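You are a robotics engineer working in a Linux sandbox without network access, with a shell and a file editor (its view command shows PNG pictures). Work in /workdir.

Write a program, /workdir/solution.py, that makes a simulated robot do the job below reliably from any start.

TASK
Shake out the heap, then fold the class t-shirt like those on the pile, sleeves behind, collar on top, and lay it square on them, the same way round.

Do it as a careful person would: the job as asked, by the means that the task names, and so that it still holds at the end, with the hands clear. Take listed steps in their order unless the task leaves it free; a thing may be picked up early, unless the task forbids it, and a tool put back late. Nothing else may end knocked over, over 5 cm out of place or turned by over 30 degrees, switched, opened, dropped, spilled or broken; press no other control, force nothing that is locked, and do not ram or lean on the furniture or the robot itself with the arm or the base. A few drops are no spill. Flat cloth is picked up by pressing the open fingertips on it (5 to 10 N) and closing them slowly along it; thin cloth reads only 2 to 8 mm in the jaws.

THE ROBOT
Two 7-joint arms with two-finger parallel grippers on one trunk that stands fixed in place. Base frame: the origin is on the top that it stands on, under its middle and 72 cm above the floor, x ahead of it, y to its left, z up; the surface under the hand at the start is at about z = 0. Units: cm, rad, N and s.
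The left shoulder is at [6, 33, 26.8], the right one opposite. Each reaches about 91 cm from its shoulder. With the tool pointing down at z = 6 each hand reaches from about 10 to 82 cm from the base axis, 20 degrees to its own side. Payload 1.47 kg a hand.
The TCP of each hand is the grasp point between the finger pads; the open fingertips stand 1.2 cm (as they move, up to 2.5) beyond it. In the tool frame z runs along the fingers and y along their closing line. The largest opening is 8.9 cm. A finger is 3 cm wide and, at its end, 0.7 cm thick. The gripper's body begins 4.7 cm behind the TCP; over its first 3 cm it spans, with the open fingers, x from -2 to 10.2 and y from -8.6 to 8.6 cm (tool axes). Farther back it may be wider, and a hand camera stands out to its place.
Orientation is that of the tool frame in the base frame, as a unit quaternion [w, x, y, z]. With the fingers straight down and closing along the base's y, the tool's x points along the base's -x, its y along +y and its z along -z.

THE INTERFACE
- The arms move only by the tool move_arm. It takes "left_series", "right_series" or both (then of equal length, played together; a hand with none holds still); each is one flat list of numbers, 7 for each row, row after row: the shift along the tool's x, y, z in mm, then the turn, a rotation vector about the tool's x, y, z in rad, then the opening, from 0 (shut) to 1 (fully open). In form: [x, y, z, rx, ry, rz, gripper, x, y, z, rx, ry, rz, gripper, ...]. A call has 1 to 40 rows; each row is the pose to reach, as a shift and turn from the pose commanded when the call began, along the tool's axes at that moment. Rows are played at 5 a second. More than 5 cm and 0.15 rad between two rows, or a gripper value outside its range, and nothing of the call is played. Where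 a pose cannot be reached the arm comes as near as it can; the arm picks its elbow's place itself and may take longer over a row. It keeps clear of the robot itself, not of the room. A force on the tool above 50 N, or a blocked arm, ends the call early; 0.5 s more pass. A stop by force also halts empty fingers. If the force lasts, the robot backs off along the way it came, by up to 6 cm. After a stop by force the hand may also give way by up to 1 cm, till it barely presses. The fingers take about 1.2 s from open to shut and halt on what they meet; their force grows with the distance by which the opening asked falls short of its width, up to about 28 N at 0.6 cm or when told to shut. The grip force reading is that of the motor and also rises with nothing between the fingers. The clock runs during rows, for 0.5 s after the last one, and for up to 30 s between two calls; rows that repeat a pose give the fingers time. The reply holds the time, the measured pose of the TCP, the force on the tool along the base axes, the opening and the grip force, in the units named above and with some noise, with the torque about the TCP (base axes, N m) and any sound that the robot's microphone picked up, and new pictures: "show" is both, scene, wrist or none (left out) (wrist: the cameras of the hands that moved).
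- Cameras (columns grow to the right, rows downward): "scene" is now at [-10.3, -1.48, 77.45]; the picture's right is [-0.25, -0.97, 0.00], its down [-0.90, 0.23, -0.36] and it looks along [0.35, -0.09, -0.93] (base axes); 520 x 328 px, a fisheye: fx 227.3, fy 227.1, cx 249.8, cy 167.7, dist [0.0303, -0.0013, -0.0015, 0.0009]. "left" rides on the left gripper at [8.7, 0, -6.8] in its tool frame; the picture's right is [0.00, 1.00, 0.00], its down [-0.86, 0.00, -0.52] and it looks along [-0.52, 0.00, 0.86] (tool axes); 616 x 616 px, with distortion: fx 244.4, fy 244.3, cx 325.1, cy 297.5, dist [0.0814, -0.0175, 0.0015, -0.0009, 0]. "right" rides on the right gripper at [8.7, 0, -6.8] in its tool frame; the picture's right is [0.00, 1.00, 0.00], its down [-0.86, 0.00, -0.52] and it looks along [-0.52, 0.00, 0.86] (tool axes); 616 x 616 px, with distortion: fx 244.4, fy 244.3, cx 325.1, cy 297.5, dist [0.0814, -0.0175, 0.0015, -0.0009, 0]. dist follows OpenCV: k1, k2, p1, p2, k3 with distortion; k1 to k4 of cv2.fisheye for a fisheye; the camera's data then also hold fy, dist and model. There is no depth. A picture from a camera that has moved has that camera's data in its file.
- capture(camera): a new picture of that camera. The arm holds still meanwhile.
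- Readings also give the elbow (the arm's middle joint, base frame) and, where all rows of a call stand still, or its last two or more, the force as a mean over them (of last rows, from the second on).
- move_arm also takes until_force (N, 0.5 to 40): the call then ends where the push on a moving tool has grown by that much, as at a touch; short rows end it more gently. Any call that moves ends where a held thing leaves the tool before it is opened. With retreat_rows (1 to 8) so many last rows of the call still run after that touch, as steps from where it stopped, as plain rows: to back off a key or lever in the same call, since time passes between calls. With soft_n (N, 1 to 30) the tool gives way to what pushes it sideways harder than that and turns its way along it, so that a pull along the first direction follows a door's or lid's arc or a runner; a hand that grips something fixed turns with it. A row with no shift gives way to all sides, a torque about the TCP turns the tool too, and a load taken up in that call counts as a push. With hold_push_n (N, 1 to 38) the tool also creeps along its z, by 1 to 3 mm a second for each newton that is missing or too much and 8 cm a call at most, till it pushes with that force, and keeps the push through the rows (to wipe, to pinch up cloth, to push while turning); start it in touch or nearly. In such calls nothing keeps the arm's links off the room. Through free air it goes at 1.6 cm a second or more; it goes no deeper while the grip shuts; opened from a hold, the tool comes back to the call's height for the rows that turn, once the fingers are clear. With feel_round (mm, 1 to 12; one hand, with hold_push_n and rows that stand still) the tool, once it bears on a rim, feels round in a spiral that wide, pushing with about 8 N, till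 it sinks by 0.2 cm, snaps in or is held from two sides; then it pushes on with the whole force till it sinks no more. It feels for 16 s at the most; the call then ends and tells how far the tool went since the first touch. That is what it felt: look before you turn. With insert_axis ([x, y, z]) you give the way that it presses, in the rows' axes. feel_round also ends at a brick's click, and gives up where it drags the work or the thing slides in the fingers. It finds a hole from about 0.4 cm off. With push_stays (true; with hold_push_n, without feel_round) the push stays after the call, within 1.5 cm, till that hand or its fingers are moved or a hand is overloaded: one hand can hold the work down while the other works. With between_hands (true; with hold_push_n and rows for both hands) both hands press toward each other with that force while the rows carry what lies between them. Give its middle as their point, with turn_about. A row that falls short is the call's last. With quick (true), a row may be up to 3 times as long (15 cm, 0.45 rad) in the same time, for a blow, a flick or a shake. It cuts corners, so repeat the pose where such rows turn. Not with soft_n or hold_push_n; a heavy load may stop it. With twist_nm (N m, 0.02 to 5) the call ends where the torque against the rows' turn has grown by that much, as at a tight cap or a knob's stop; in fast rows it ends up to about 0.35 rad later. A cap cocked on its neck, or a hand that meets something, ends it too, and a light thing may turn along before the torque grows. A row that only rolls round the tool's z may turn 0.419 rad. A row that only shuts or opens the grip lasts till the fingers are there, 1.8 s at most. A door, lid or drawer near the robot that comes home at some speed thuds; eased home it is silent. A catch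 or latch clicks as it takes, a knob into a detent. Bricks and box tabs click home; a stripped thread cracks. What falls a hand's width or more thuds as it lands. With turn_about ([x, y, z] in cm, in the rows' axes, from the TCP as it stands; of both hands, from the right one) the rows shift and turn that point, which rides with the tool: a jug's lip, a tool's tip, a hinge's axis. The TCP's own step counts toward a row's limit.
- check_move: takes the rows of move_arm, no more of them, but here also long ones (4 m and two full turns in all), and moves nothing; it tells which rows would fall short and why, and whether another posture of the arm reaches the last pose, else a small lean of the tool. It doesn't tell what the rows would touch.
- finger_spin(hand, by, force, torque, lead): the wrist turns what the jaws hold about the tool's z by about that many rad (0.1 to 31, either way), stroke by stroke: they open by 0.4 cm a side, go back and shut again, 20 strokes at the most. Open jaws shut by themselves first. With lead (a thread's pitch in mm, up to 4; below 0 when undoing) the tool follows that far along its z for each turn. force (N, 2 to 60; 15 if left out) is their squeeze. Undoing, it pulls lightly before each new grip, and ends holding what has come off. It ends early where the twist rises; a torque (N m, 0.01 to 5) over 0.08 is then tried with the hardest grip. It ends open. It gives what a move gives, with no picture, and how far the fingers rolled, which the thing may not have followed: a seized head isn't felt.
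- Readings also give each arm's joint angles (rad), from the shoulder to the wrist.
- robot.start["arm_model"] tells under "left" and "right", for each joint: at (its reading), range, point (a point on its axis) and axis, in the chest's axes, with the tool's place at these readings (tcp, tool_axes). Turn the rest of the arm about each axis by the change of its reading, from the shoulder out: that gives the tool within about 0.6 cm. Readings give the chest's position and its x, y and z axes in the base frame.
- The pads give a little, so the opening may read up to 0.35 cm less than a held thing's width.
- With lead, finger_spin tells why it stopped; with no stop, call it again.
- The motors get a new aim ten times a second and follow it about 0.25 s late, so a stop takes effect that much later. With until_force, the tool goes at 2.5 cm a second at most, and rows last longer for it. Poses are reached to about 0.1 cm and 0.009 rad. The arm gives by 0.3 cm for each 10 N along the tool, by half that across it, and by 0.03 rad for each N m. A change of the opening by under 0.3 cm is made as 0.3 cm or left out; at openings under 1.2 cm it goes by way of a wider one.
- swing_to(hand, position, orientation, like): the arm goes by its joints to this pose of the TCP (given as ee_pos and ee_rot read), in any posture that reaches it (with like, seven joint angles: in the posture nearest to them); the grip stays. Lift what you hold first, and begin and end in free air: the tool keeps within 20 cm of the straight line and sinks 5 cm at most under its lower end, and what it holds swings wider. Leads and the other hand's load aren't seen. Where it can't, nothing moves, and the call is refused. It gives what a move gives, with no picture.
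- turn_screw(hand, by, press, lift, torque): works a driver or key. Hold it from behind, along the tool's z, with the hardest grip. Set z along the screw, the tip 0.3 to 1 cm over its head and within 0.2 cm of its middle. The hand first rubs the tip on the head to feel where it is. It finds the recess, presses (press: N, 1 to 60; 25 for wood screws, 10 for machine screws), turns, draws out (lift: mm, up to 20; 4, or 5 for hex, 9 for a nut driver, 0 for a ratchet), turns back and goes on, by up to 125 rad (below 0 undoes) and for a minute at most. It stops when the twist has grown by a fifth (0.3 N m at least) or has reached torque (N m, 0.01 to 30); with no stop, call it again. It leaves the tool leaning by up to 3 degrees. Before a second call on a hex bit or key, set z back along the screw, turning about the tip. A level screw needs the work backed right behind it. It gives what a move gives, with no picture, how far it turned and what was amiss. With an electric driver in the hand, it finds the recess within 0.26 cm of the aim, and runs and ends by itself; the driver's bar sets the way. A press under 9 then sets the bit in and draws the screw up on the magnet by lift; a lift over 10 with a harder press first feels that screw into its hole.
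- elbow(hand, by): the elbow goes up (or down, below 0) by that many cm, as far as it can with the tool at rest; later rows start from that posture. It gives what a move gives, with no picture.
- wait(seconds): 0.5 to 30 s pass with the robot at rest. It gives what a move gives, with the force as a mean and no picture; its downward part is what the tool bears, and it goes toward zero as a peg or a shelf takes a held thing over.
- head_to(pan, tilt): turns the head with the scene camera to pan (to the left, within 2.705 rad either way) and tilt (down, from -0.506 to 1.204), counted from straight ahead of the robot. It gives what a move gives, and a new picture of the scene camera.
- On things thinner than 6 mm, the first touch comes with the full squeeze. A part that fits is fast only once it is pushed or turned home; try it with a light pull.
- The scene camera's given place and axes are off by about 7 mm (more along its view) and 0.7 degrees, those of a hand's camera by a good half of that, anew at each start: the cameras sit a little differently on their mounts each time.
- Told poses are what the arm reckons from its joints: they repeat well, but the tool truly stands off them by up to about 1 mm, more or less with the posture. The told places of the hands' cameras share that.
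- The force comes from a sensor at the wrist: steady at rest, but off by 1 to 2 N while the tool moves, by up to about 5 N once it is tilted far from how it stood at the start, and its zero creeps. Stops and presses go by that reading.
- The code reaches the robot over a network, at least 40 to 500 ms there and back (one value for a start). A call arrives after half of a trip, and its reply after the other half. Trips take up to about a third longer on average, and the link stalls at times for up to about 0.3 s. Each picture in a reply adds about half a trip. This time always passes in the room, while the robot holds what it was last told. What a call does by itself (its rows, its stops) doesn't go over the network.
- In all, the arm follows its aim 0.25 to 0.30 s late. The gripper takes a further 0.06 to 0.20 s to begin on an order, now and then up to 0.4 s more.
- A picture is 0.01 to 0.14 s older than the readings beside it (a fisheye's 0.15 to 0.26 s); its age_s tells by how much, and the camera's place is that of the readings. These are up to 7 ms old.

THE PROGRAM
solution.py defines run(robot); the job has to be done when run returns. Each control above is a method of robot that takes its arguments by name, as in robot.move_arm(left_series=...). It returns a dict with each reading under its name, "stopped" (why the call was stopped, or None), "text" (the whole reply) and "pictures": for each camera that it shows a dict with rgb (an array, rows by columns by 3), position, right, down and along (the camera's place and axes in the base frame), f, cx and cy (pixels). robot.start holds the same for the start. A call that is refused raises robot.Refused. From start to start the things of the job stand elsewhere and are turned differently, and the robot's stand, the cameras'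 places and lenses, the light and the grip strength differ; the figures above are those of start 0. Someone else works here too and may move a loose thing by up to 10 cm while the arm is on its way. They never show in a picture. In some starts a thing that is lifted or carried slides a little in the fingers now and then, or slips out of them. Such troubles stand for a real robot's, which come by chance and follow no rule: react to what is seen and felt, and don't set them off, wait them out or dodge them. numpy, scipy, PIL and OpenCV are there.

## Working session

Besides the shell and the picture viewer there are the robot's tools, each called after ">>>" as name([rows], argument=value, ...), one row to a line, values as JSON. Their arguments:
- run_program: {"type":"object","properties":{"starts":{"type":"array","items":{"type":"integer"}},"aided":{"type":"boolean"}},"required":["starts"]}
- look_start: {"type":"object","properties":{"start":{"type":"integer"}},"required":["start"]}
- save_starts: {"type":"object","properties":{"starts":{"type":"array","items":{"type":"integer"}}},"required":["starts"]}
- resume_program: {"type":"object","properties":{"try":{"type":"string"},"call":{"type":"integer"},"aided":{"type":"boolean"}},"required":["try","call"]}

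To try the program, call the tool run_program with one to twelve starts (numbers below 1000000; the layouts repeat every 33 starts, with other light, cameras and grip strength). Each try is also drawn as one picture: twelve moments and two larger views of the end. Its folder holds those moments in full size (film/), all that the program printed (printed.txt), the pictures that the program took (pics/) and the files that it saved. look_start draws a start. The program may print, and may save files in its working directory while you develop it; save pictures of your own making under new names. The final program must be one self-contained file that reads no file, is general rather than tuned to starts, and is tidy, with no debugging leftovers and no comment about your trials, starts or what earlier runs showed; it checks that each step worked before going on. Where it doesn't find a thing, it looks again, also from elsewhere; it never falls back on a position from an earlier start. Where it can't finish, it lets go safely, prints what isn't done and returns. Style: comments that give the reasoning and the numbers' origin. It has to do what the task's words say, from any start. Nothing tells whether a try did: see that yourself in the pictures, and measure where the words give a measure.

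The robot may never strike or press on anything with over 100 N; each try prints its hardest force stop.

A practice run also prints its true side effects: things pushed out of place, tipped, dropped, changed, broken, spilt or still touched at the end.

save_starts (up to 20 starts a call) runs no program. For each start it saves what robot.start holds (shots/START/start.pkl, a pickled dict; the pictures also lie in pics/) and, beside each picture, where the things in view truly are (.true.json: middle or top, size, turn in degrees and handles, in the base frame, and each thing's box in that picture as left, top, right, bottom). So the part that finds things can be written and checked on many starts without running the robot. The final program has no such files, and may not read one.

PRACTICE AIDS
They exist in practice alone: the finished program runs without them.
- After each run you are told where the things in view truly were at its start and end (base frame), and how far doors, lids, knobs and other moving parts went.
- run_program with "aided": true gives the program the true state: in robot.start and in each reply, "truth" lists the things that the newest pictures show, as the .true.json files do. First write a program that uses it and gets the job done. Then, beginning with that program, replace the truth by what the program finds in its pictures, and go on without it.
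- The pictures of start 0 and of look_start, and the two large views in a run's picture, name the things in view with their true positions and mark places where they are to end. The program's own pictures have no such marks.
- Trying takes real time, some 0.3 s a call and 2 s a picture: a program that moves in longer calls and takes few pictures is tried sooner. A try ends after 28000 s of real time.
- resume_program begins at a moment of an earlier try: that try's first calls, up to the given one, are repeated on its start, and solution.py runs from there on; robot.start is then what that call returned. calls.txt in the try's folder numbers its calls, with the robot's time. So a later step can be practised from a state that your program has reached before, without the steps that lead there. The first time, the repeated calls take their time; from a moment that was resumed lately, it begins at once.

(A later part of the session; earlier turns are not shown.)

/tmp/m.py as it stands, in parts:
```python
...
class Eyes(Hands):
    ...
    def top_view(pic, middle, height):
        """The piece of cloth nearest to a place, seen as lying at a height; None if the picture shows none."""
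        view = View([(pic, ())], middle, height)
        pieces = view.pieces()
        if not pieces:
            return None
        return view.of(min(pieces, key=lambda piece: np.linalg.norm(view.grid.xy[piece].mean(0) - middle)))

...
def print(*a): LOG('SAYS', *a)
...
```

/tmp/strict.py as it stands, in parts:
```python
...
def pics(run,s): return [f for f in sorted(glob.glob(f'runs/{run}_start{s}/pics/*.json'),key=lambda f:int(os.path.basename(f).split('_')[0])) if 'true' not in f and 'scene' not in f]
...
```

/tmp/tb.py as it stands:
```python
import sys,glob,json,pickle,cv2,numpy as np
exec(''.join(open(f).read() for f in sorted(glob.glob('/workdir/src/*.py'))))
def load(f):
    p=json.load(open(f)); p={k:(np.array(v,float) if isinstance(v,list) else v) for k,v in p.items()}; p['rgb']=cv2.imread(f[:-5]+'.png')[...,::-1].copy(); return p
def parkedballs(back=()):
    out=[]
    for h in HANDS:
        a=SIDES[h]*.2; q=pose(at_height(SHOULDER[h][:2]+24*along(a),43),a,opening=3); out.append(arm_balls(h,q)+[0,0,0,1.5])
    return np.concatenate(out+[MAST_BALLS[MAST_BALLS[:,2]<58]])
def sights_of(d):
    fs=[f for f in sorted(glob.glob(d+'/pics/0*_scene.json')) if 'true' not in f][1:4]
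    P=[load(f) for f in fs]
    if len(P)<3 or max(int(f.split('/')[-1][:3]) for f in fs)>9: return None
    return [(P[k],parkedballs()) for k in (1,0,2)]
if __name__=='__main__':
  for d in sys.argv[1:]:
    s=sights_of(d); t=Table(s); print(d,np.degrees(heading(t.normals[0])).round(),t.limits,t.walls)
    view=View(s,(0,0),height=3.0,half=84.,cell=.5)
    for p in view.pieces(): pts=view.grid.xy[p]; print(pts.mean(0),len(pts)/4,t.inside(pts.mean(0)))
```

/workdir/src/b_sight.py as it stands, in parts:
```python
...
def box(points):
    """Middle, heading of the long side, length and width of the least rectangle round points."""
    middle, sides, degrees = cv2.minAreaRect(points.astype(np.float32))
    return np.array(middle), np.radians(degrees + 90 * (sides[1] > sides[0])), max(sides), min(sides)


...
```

>>> run_program(starts=[234,236,241,242,243,246,249,252,253,255,258,261])

```text
start 234: the program ran to its end; ended at 990 s after 385 calls; force stops 0; side effects: none; picture: runs/036_start234/film.png
truly, at the start (base frame, cm): teal class t-shirt middle [29.6, 9.5, 3.2], its own corners (two of the hem, then the upper outer ends) [[23.9, 15.0, 0.1], [29.4, 10.2, 0.1], [25.7, -0.9, 0.1], [31.5, 18.7, 0.1]], the middle of its top edge [33.6, 1.8, 0.5], 21% lying open
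truly, at the end (base frame, cm): teal class t-shirt middle [-19.6, -14.8, 7.8], its own corners (two of the hem, then the upper outer ends) [[-14.7, -19.4, 7.2], [-22.7, -21.9, 7.3], [-18.7, -19.1, 6.5], [-19.9, -16.5, 7.4]], the middle of its top edge [-13.5, -26.2, 6.2], 30% lying open; folded class t-shirt middle [-20.0, -16.3, 5.2], turned -160.0 degrees; folded class t-shirt middle [-19.9, -16.0, 3.1], turned -159.0 degrees
At 493 s: a hand falls short of where it is sent.

start 236: the program ran to its end; ended at 1067 s after 457 calls; force stops 0; side effects: none; picture: runs/036_start236/film.png
truly, at the start (base frame, cm): teal class t-shirt middle [26.0, 4.0, 3.2], its own corners (two of the hem, then the upper outer ends) [[21.2, 10.3, 0.1], [26.0, 4.8, 0.1], [20.6, -5.6, 0.1], [29.3, 12.9, 0.1]], the middle of its top edge [28.9, -4.2, 0.5], 21% lying open
truly, at the end (base frame, cm): teal class t-shirt middle [-20.2, -13.3, 7.8], its own corners (two of the hem, then the upper outer ends) [[-15.3, -16.5, 7.5], [-21.8, -19.1, 6.8], [-15.4, -20.2, 7.5], [-18.8, -18.7, 6.3]], the middle of its top edge [-14.7, -25.4, 5.5], 30% lying open; folded class t-shirt middle [-19.7, -14.2, 5.2], turned -164.0 degrees; folded class t-shirt middle [-19.6, -13.9, 3.1], turned -163.0 degrees
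At 565 s: the shirt does not come to lie flat.

start 241: the program ran to its end; ended at 812 s after 355 calls; force stops 0; side effects: none; picture: runs/036_start241/film.png
truly, at the start (base frame, cm): teal class t-shirt middle [16.6, 11.2, 3.2], its own corners (two of the hem, then the upper outer ends) [[9.7, 15.2, 0.1], [16.2, 11.9, 0.1], [15.3, 0.3, 0.1], [16.3, 20.7, 0.1]], the middle of its top edge [22.3, 4.7, 0.5], 21% lying open
truly, at the end (base frame, cm): teal class t-shirt middle [-23.5, -1.7, 7.9], its own corners (two of the hem, then the upper outer ends) [[-19.6, -8.9, 7.4], [-24.8, -8.6, 7.2], [-19.5, -5.1, 8.1], [-22.2, -6.0, 6.8]], the middle of its top edge [-18.5, -12.7, 6.4], 26% lying open

start 242: the program ran to its end; ended at 487 s after 202 calls; force stops 0; side effects: none; picture: runs/036_start242/film.png
truly, at the start (base frame, cm): teal class t-shirt middle [41.8, -46.4, 3.2], its own corners (two of the hem, then the upper outer ends) [[48.6, -42.3, 0.1], [42.6, -46.4, 0.1], [32.8, -40.1, 0.1], [50.3, -50.6, 0.1]], the middle of its top edge [33.4, -48.4, 0.5], 20% lying open; folded class t-shirt middle [32.5, -5.8, 5.2], turned 127.0 degrees; folded class t-shirt middle [32.0, -5.4, 3.1], turned 127.0 degrees; folded class t-shirt middle [31.4, -5.3, 1.0], turned 126.0 degrees
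truly, at the end (base frame, cm): teal class t-shirt middle [33.9, -6.3, 7.8], its own corners (two of the hem, then the upper outer ends) [[30.2, -10.7, 7.8], [22.8, -2.1, 7.4], [30.0, -9.7, 6.9], [32.1, -10.4, 9.8]], the middle of its top edge [23.6, -13.8, 5.9], 30% lying open
truly, parts that move: flags drawer slides from 0 (shut) to 220 (open) mm: 0 at the start, 0 to 0 on the way, 0 at the end; candles drawer slides from 0 (shut) to 220 (open) mm: 0 at the start, 0 to 0 on the way, 0 at the end

start 243: the program ran to its end; ended at 510 s after 205 calls; force stops 0; side effects: none; picture: runs/036_start243/film.png
truly, at the start (base frame, cm): teal class t-shirt middle [17.4, 10.4, 3.2], its own corners (two of the hem, then the upper outer ends) [[11.7, 15.9, 0.1], [17.2, 11.1, 0.1], [13.4, 0.1, 0.1], [19.4, 19.6, 0.1]], the middle of its top edge [21.3, 2.6, 0.5], 21% lying open
truly, at the end (base frame, cm): teal class t-shirt middle [-20.5, -11.0, 8.0], its own corners (two of the hem, then the upper outer ends) [[-13.6, -9.6, 7.4], [-15.8, -15.2, 6.9], [-13.8, -11.2, 7.9], [-18.1, -11.1, 7.8]], the middle of its top edge [-8.0, -12.3, 6.3], 27% lying open; folded class t-shirt middle [-19.3, -10.6, 5.2], turned -105.0 degrees

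start 246: the program ran to its end; ended at 590 s after 220 calls; force stops 0; side effects: none; picture: runs/036_start246/film.png
truly, at the start (base frame, cm): teal class t-shirt middle [17.3, 8.0, 3.2], its own corners (two of the hem, then the upper outer ends) [[9.8, 10.4, 0.1], [16.8, 8.6, 0.1], [18.3, -3.0, 0.1], [15.0, 17.2, 0.1]], the middle of its top edge [24.3, 2.8, 0.5], 21% lying open
truly, at the end (base frame, cm): teal class t-shirt middle [-17.5, -9.1, 8.0], its own corners (two of the hem, then the upper outer ends) [[-11.6, -12.4, 7.5], [-17.6, -15.0, 7.0], [-18.3, -16.1, 7.2], [-14.8, -14.3, 6.3]], the middle of its top edge [-10.3, -19.2, 6.4], 26% lying open; folded class t-shirt middle [-16.3, -10.4, 5.2], turned -141.0 degrees

start 249: the program ran to its end; ended at 556 s after 251 calls; force stops 0; side effects: none; picture: runs/036_start249/film.png
truly, at the start (base frame, cm): teal class t-shirt middle [26.2, 10.6, 3.2], its own corners (two of the hem, then the upper outer ends) [[21.4, 16.9, 0.1], [26.2, 11.4, 0.1], [20.9, 1.0, 0.1], [29.5, 19.5, 0.1]], the middle of its top edge [29.1, 2.4, 0.5], 21% lying open
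truly, at the end (base frame, cm): teal class t-shirt middle [-20.6, -10.0, 7.8], its own corners (two of the hem, then the upper outer ends) [[-14.4, -12.6, 7.5], [-18.5, -15.3, 6.6], [-18.0, -15.4, 6.5], [-17.6, -13.1, 6.8]], the middle of its top edge [-11.7, -18.8, 6.0], 28% lying open; folded class t-shirt middle [-20.2, -10.5, 5.2], turned -137.0 degrees

start 252: the program ran to its end; ended at 568 s after 257 calls; force stops 0; side effects: none; picture: runs/036_start252/film.png
truly, at the start (base frame, cm): teal class t-shirt middle [27.5, 9.5, 3.2], its own corners (two of the hem, then the upper outer ends) [[22.4, 15.6, 0.1], [27.4, 10.3, 0.1], [22.5, -0.3, 0.1], [30.4, 18.5, 0.1]], the middle of its top edge [30.7, 1.4, 0.5], 21% lying open
truly, at the end (base frame, cm): teal class t-shirt middle [-19.2, -8.1, 8.1], its own corners (two of the hem, then the upper outer ends) [[-11.9, -8.7, 7.1], [-17.7, -12.7, 6.4], [-14.1, -11.1, 7.1], [-18.2, -13.1, 6.6]], the middle of its top edge [-8.0, -15.7, 6.4], 29% lying open; folded class t-shirt middle [-17.6, -9.3, 5.2], turned -125.0 degrees

start 253: the program ran to its end; ended at 719 s after 281 calls; force stops 0; side effects: none; picture: runs/036_start253/film.png
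truly, at the start (base frame, cm): teal class t-shirt middle [24.8, 13.1, 3.2], its own corners (two of the hem, then the upper outer ends) [[17.8, 16.8, 0.1], [24.4, 13.7, 0.1], [23.9, 2.1, 0.1], [24.1, 22.5, 0.1]], the middle of its top edge [30.8, 6.8, 0.5], 20% lying open
truly, at the end (base frame, cm): teal class t-shirt middle [-23.2, -4.9, 7.7], its own corners (two of the hem, then the upper outer ends) [[-17.2, -10.2, 7.6], [-25.4, -12.9, 7.2], [-18.1, -7.6, 8.7], [-21.5, -8.8, 7.6]], the middle of its top edge [-17.9, -15.3, 6.4], 29% lying open; folded class t-shirt middle [-21.8, -6.2, 5.2], turned -156.0 degrees
At 256 s: stopped in row 8 (left hand): the arm was blocked (arm near the other arm); the commanded pose is now the measured one.

start 255: the program ran to its end; ended at 449 s after 193 calls; force stops 0; side effects: none; picture: runs/036_start255/film.png
truly, at the start (base frame, cm): teal class t-shirt middle [16.6, 9.1, 3.2], its own corners (two of the hem, then the upper outer ends) [[12.9, 16.1, 0.1], [16.6, 9.8, 0.1], [9.6, 0.5, 0.1], [21.4, 17.3, 0.1]], the middle of its top edge [18.0, 0.5, 0.5], 21% lying open
truly, at the end (base frame, cm): teal class t-shirt middle [-18.4, -11.3, 7.9], its own corners (two of the hem, then the upper outer ends) [[-16.8, -13.1, 7.1], [-19.0, -16.7, 7.0], [-16.1, -15.0, 6.3], [-16.6, -15.7, 9.6]], the middle of its top edge [-12.3, -23.1, 5.2], 29% lying open; folded class t-shirt middle [-18.7, -12.5, 5.2], turned -149.0 degrees; folded class t-shirt middle [-19.1, -12.9, 3.1], turned -148.0 degrees

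start 258: the program ran to its end; ended at 648 s after 250 calls; force stops 0; side effects: none; picture: runs/036_start258/film.png
truly, at the start (base frame, cm): teal class t-shirt middle [21.0, 4.8, 3.2], its own corners (two of the hem, then the upper outer ends) [[14.4, 9.2, 0.1], [20.7, 5.5, 0.1], [19.1, -6.1, 0.1], [21.2, 14.3, 0.1]], the middle of its top edge [26.4, -2.0, 0.5], 21% lying open
truly, at the end (base frame, cm): teal class t-shirt middle [-23.7, -5.9, 7.8], its own corners (two of the hem, then the upper outer ends) [[-17.4, -6.5, 7.0], [-19.6, -12.4, 6.9], [-20.2, -13.4, 7.3], [-19.3, -8.5, 6.8]], the middle of its top edge [-12.6, -10.9, 6.4], 28% lying open; folded class t-shirt middle [-22.5, -6.2, 5.2], turned -116.0 degrees

start 261: the program ran to its end; ended at 681 s after 320 calls; force stops 0; side effects: none; picture: runs/036_start261/film.png
truly, at the start (base frame, cm): teal class t-shirt middle [23.6, 8.8, 3.2], its own corners (two of the hem, then the upper outer ends) [[19.5, 15.6, 0.1], [23.6, 9.5, 0.1], [17.1, -0.2, 0.1], [27.9, 17.2, 0.1]], the middle of its top edge [25.5, 0.3, 0.5], 20% lying open
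truly, at the end (base frame, cm): teal class t-shirt middle [-23.5, -3.5, 7.8], its own corners (two of the hem, then the upper outer ends) [[-16.0, -5.1, 6.6], [-22.8, -9.4, 7.1], [-17.8, -8.8, 6.4], [-18.9, -4.3, 8.6]], the middle of its top edge [-14.3, -12.1, 6.4], 29% lying open
At 305 s: the cloth is not in the right hand.
```

```bash
cd /workdir; for s in 30 63 96 129 162 195 228; do for f in runs/*_start$s/log.txt; do [ -f $f ] && echo $f $(grep '^pile .' $f | tail -2); done; done; grep -l "folded" shots/30/pics/*.true.json runs/*_start{30,63,96,129,162,195,261}/pics/*.true.json 2>/dev/null | head -3; ls runs/036_start261/pics | tail -4
```

```text
runs/019_start30/log.txt pile -21.6,-4.6 -42.7 21.3,17.7,6.2
runs/029_start162/log.txt pile -21.2,-6.2 -40.6 21.1,17.3,6.0 pile -22.3,-4.0 -41.8 20.7,17.2,6.0
338_left.json
338_left.png
361_right.json
361_right.png
```

View /workdir/runs/036_start261/film.png

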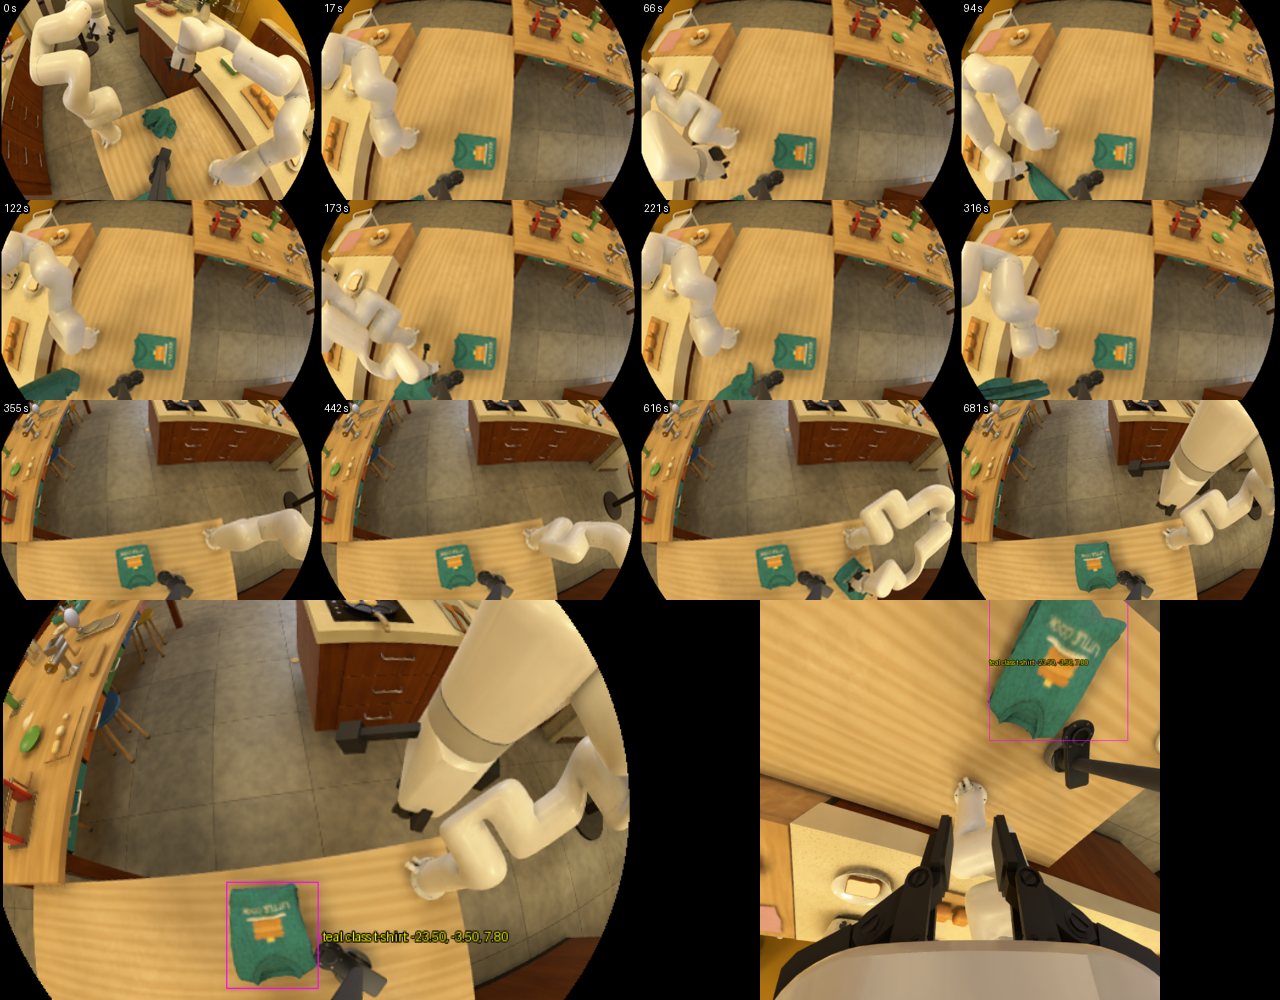

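```bash
cd /workdir; cat > /tmp/p30.py <<'E'
import sys; sys.path.insert(0,'/tmp')
from tb import *
from strict import pics
for f in pics('036',261):
    p=load(f)
    if np.linalg.norm(p['position'][:2]-[-22,-4])<14:
        v=Eyes.top_view(p,np.array([-22.,-4]),5.9)
        if v: m,a,l,w=box(v.points); print(f,m.round(1),np.degrees(a).round(1),round(l,1),round(w,1))
E
python3 /tmp/p30.py
cat > /tmp/d036.txt <<'E'
{234:((-20.0,-16.3,-160),(-19.6,-14.8),(-13.5,-26.2)),
236:((-19.7,-14.2,-164),(-20.2,-13.3),(-14.7,-25.4)),
241:((-23.4,-3.1,-156),(-23.5,-1.7),(-18.5,-12.7)),
242:((32.5,-5.8,127),(33.9,-6.3),(23.6,-13.8)),
243:((-19.3,-10.6,-105),(-20.5,-11.0),(-8.0,-12.3)),
246:((-16.3,-10.4,-141),(-17.5,-9.1),(-10.3,-19.2)),
249:((-20.2,-10.5,-137),(-20.6,-10.0),(-11.7,-18.8)),
252:((-17.6,-9.3,-125),(-19.2,-8.1),(-8.0,-15.7)),
253:((-21.8,-6.2,-156),(-23.2,-4.9),(-17.9,-15.3)),
255:((-18.7,-12.5,-149),(-18.4,-11.3),(-12.3,-23.1)),
258:((-22.5,-6.2,-116),(-23.7,-5.9),(-12.6,-10.9)),
261:((-22.1,-4.2,-132),(-23.5,-3.5),(-14.3,-12.1))}
E
python3 /tmp/fin.py 036 /tmp/d036.txt; python3 /tmp/strict.py 036; cat runs/036*/printed.txt
```

```text
runs/036_start261/pics/017_left.json [-22.7  -4.9] 138.1 21.8 17.9
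runs/036_start261/pics/305_right.json [-22.1  -4.8] 138.1 21.2 17.5
runs/036_start261/pics/361_right.json [-21.6  -3.7] 133.9 26.0 21.2
234 edges vs pile (collar,left | fold,right) [0.1 0.5] [-0.6 -0.1] LW [22.4 19.3] w [16.9 17.7 19.3 19.9 19. ] true mid [-1.3  0.9] neck [11.5  2.7] rough 5
236 edges vs pile (collar,left | fold,right) [ 0.4 -0.2] [0.4 0.5] LW [23.7 19.1] w [16.6 17.9 18.7 19.1 19. ] true mid [-1.  -0.2] neck [12.1  1.7] rough 8
241 edges vs pile (collar,left | fold,right) [-0.2 -0.6] [-1.8 -1. ] LW [20.9 17.3] w [15.4 15.9 16.9 17.5 17.9] true mid [-1.3  0.5] neck [10.8  0.6] rough 6
242 edges vs pile (collar,left | fold,right) [-0.4  1.1] [ 0.  -0.5] LW [22.5 19.5] w [16.7 17.3 19.2 20.5 19.5] true mid [-0.8  1.2] neck [11.9  1. ] rough 5
243 edges vs pile (collar,left | fold,right) [ 0.3 -1.5] [-0.8 -0.1] LW [22.4 17.3] w [16.9 16.3 17.2 17.7 17.7] true mid [-1.1 -0.7] neck [11.4  1.3] rough 6
246 edges vs pile (collar,left | fold,right) [-0.3  0.3] [-1.1 -0.8] LW [21.5 18.4] w [16.1 16.8 18.  18.9 19. ] true mid [-1.8 -0.1] neck [10.6 -0.9] rough 6
249 edges vs pile (collar,left | fold,right) [ 0.  -0.5] [-0.6 -1. ] LW [22.3 17.4] w [15.2 16.  17.  17.5 18. ] true mid [-0.6  0. ] neck [11.9  0.6] rough 5
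252 edges vs pile (collar,left | fold,right) [-0. -0.] [ 0.5 -0.3] LW [23.4 18.6] w [17.7 17.3 18.6 19.  19.2] true mid [-2.   0.1] neck [11.5  0.3] rough 6
253 edges vs pile (collar,left | fold,right) [-0.7 -1.1] [-0.2  0.9] LW [22.  18.7] w [17.3 17.8 18.7 19.1 18.5] true mid [-1.8 -0.8] neck [ 9.9 -0.1] rough 7
255 edges vs pile (collar,left | fold,right) [ 1.3 -0.6] [-0.5 -0.6] LW [23.7 17.8] w [16.6 16.5 17.4 18.  18.2] true mid [-0.9  0.9] neck [12.4  0. ] rough 6
258 edges vs pile (collar,left | fold,right) [-0.6 -0.3] [-1. -1.] LW [21.4 17.6] w [15.3 16.2 17.2 18.1 17.6] true mid [-1.2 -0.3] neck [11.   0.1] rough 5
261 edges vs pile (collar,left | fold,right) [-0.1  0. ] [0.2 0.5] LW [23.1 19.4] w [16.9 17.9 19.  19.8 19.9] true mid [-1.5 -0.4] neck [11.1 -0.7] rough 5
036 234 pile -20.0 -160 over C,L [1.1 0.7] F,R [-0.2  0.5] LW [23.8 20.1] | before [-3. 14.] 174 24.4 [17.2 17.9 18.7 17.8 17.3]
036 236 pile -19.7 -164 over C,L [1.3 0.2] F,R [0.9 0.9] LW [25.1 20. ] | before [-3. 16.] 175 25.9 [17.4 18.2 18.6 18.1 17.6]
036 241 pile -23.4 -156 over C,L [ 0.7 -0.3] F,R [-1.5 -0.7] LW [22.1 17.9] | before [-26. -29.] -174 22.7 [15.2 15.5 16.2 16.1 15.4]
036 242 pile 32.5 127 over C,L [0.4 1.5] F,R [0.4 0.2] LW [23.7 20.6] | before [ 9. 12.] -8 24.9 [16.8 18.2 19.4 18.8 16.6]
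036 243 pile -19.3 -105 over C,L [ 1.3 -1.3] F,R [-0.5  0.2] LW [23.7 17.8] | before [-5. 15.] 171 24.7 [16.6 17.1 18.1 18.2 16.4]
036 246 pile -16.3 -141 over C,L [0.6 0.6] F,R [-0.9 -0.4] LW [22.6 19.1] | before [-3. 14.] 167 24.0 [15.5 16.6 17.6 17.2 16.5]
036 249 pile -20.2 -137 over C,L [0.7 0. ] F,R [-0.4 -0.7] LW [23.2 18.3] | before [-5. 15.] 170 24.3 [15.7 16.1 16.6 17.2 16.4]
036 252 pile -17.6 -125 over C,L [0.8 0.4] F,R [ 0.7 -0.1] LW [24.4 19.2] | before [-3. 15.] 174 24.6 [16.9 17.8 18.1 17.8 17.3]
036 253 pile -21.8 -156 over C,L [ 0.3 -0.8] F,R [0.2 1.2] LW [23.5 19.3] | before [-6. 17.] 169 24.8 [17.8 18.  18.7 18.2 17.4]
036 255 pile -18.7 -149 over C,L [ 2.  -0.2] F,R [ 0.1 -0.1] LW [24.9 18.6] | before [-3. 13.] 168 25.2 [16.  16.7 17.9 16.9 16.8]
036 258 pile -22.5 -116 over C,L [0.2 0.1] F,R [-0.7 -0.7] LW [22.3 18.4] | before [-5. 15.] 166 24.4 [16.4 16.7 17.6 17.4 16.6]
036 261 pile -22.1 -132 over C,L [0.8 0.3] F,R [1.  0.8] LW [24.7 20. ] | before [-6. 16.] 166 25.8 [16.9 17.9 18.3 18.4 18.1]
At 493 s: a hand falls short of where it is sent.
At 565 s: the shirt does not come to lie flat.
At 256 s: stopped in row 8 (left hand): the arm was blocked (arm near the other arm); the commanded pose is now the measured one.
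At 305 s: the cloth is not in the right hand.
```

View /workdir/v/a.png

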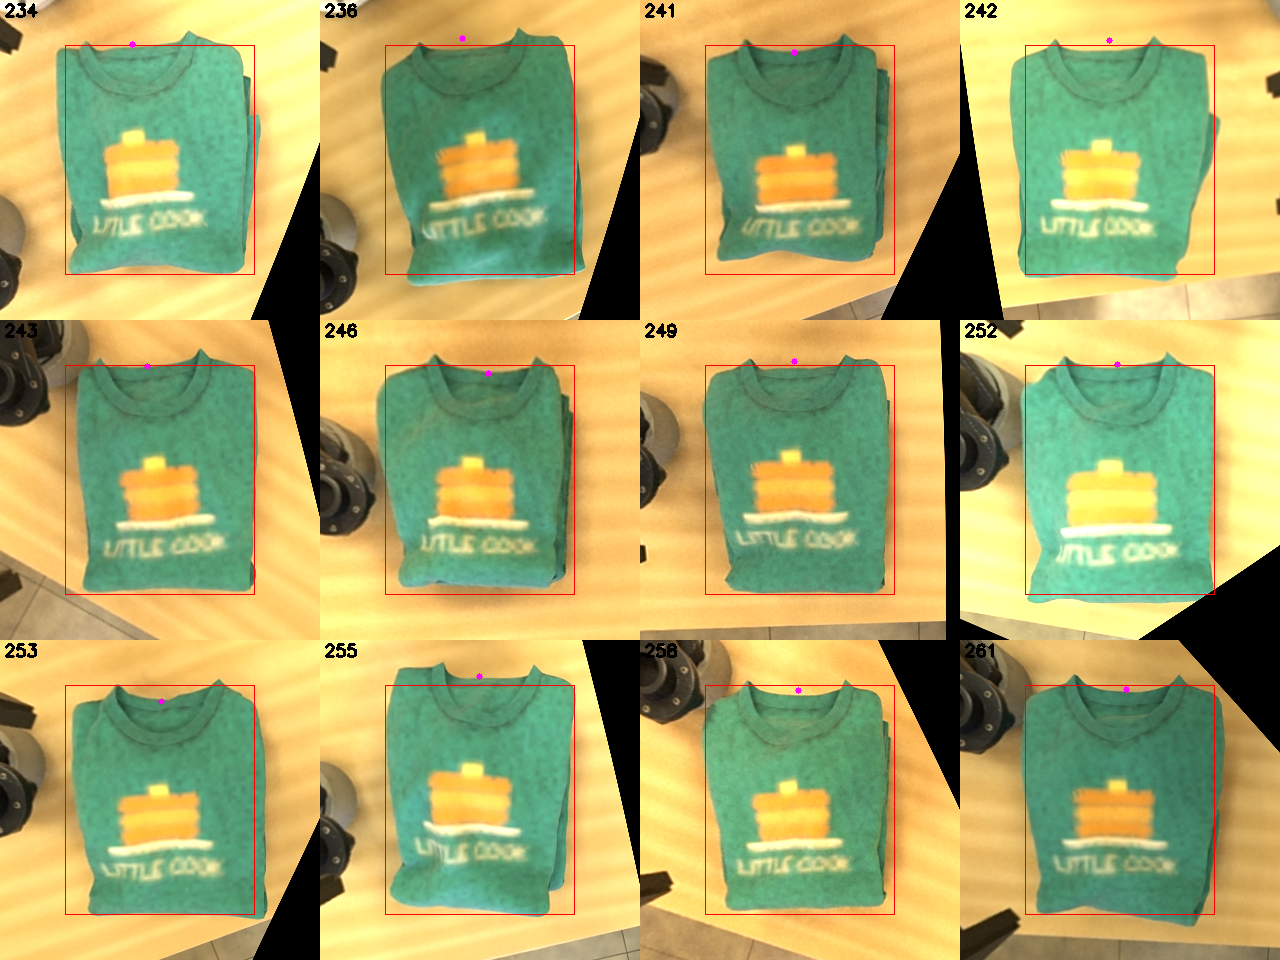

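```bash
cd /workdir; cmp solution.py runs/036_start253/solution.py && cmp solution.py old/final036.py && echo same; grep -niE "start ?[0-9]|trial|debug|earlier run|open\(|pickle|imwrite" solution.py; awk '$2>235 && $2<275' runs/036_start253/calls.txt
```

```text
same
657:        # A pose's room depends on that pose alone, so one trial for each kind of move serves all poses.
90 236.5 s move_arm
91 238.0 s elbow
92 242.1 s move_arm
93 243.8 s elbow
94 246.1 s move_arm
95 249.8 s move_arm
96 251.0 s move_arm
97 253.9 s move_arm
98 256.2 s move_arm
99 258.3 s move_arm
100 261.8 s move_arm
101 263.4 s elbow
102 266.7 s move_arm
103 268.1 s head_to
104 271.1 s head_to
105 274.1 s head_to
```

View /workdir/runs/036_start253/film.png

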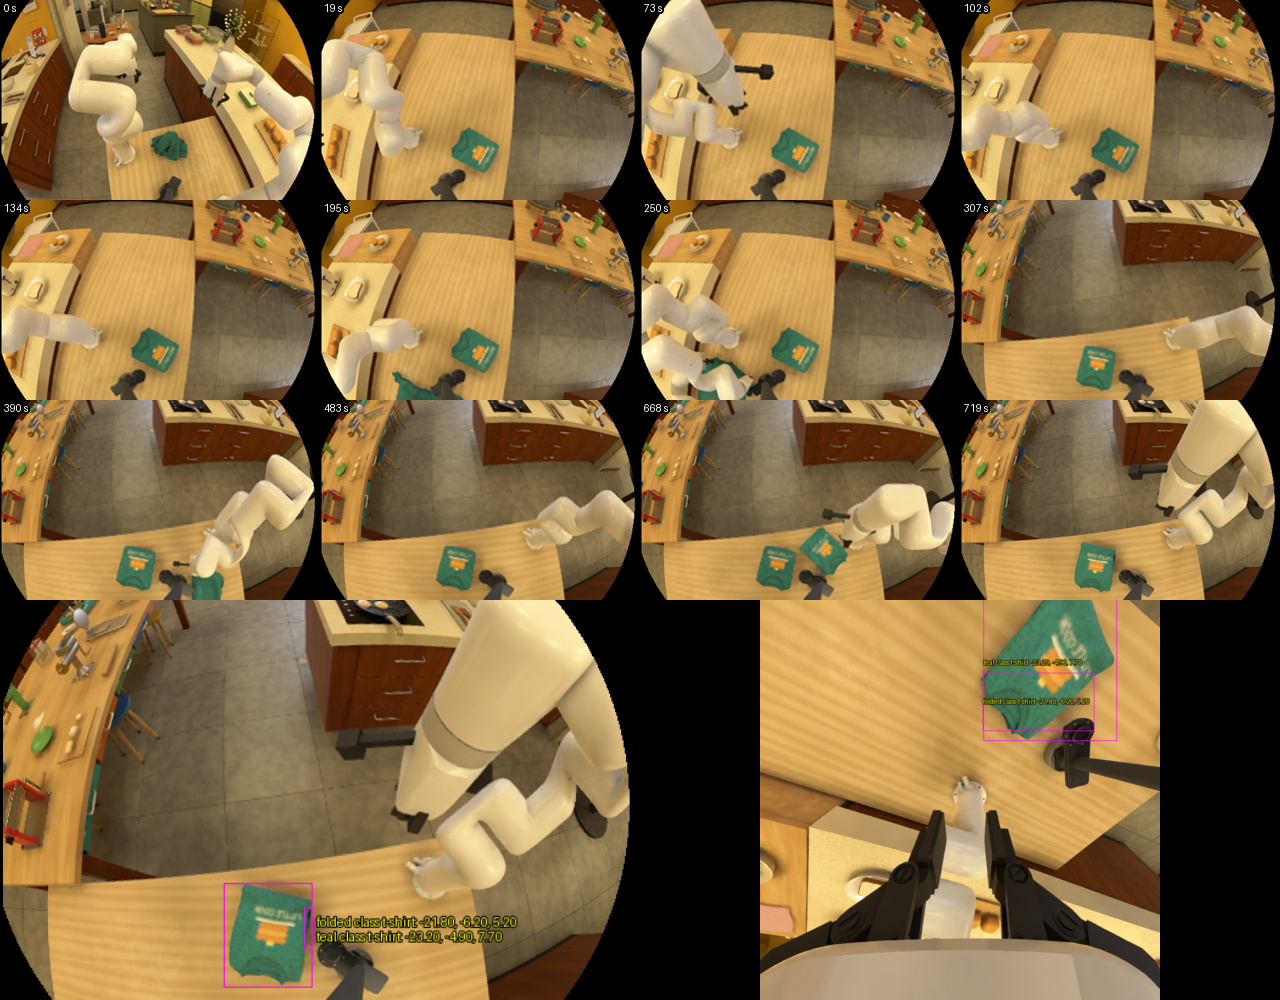

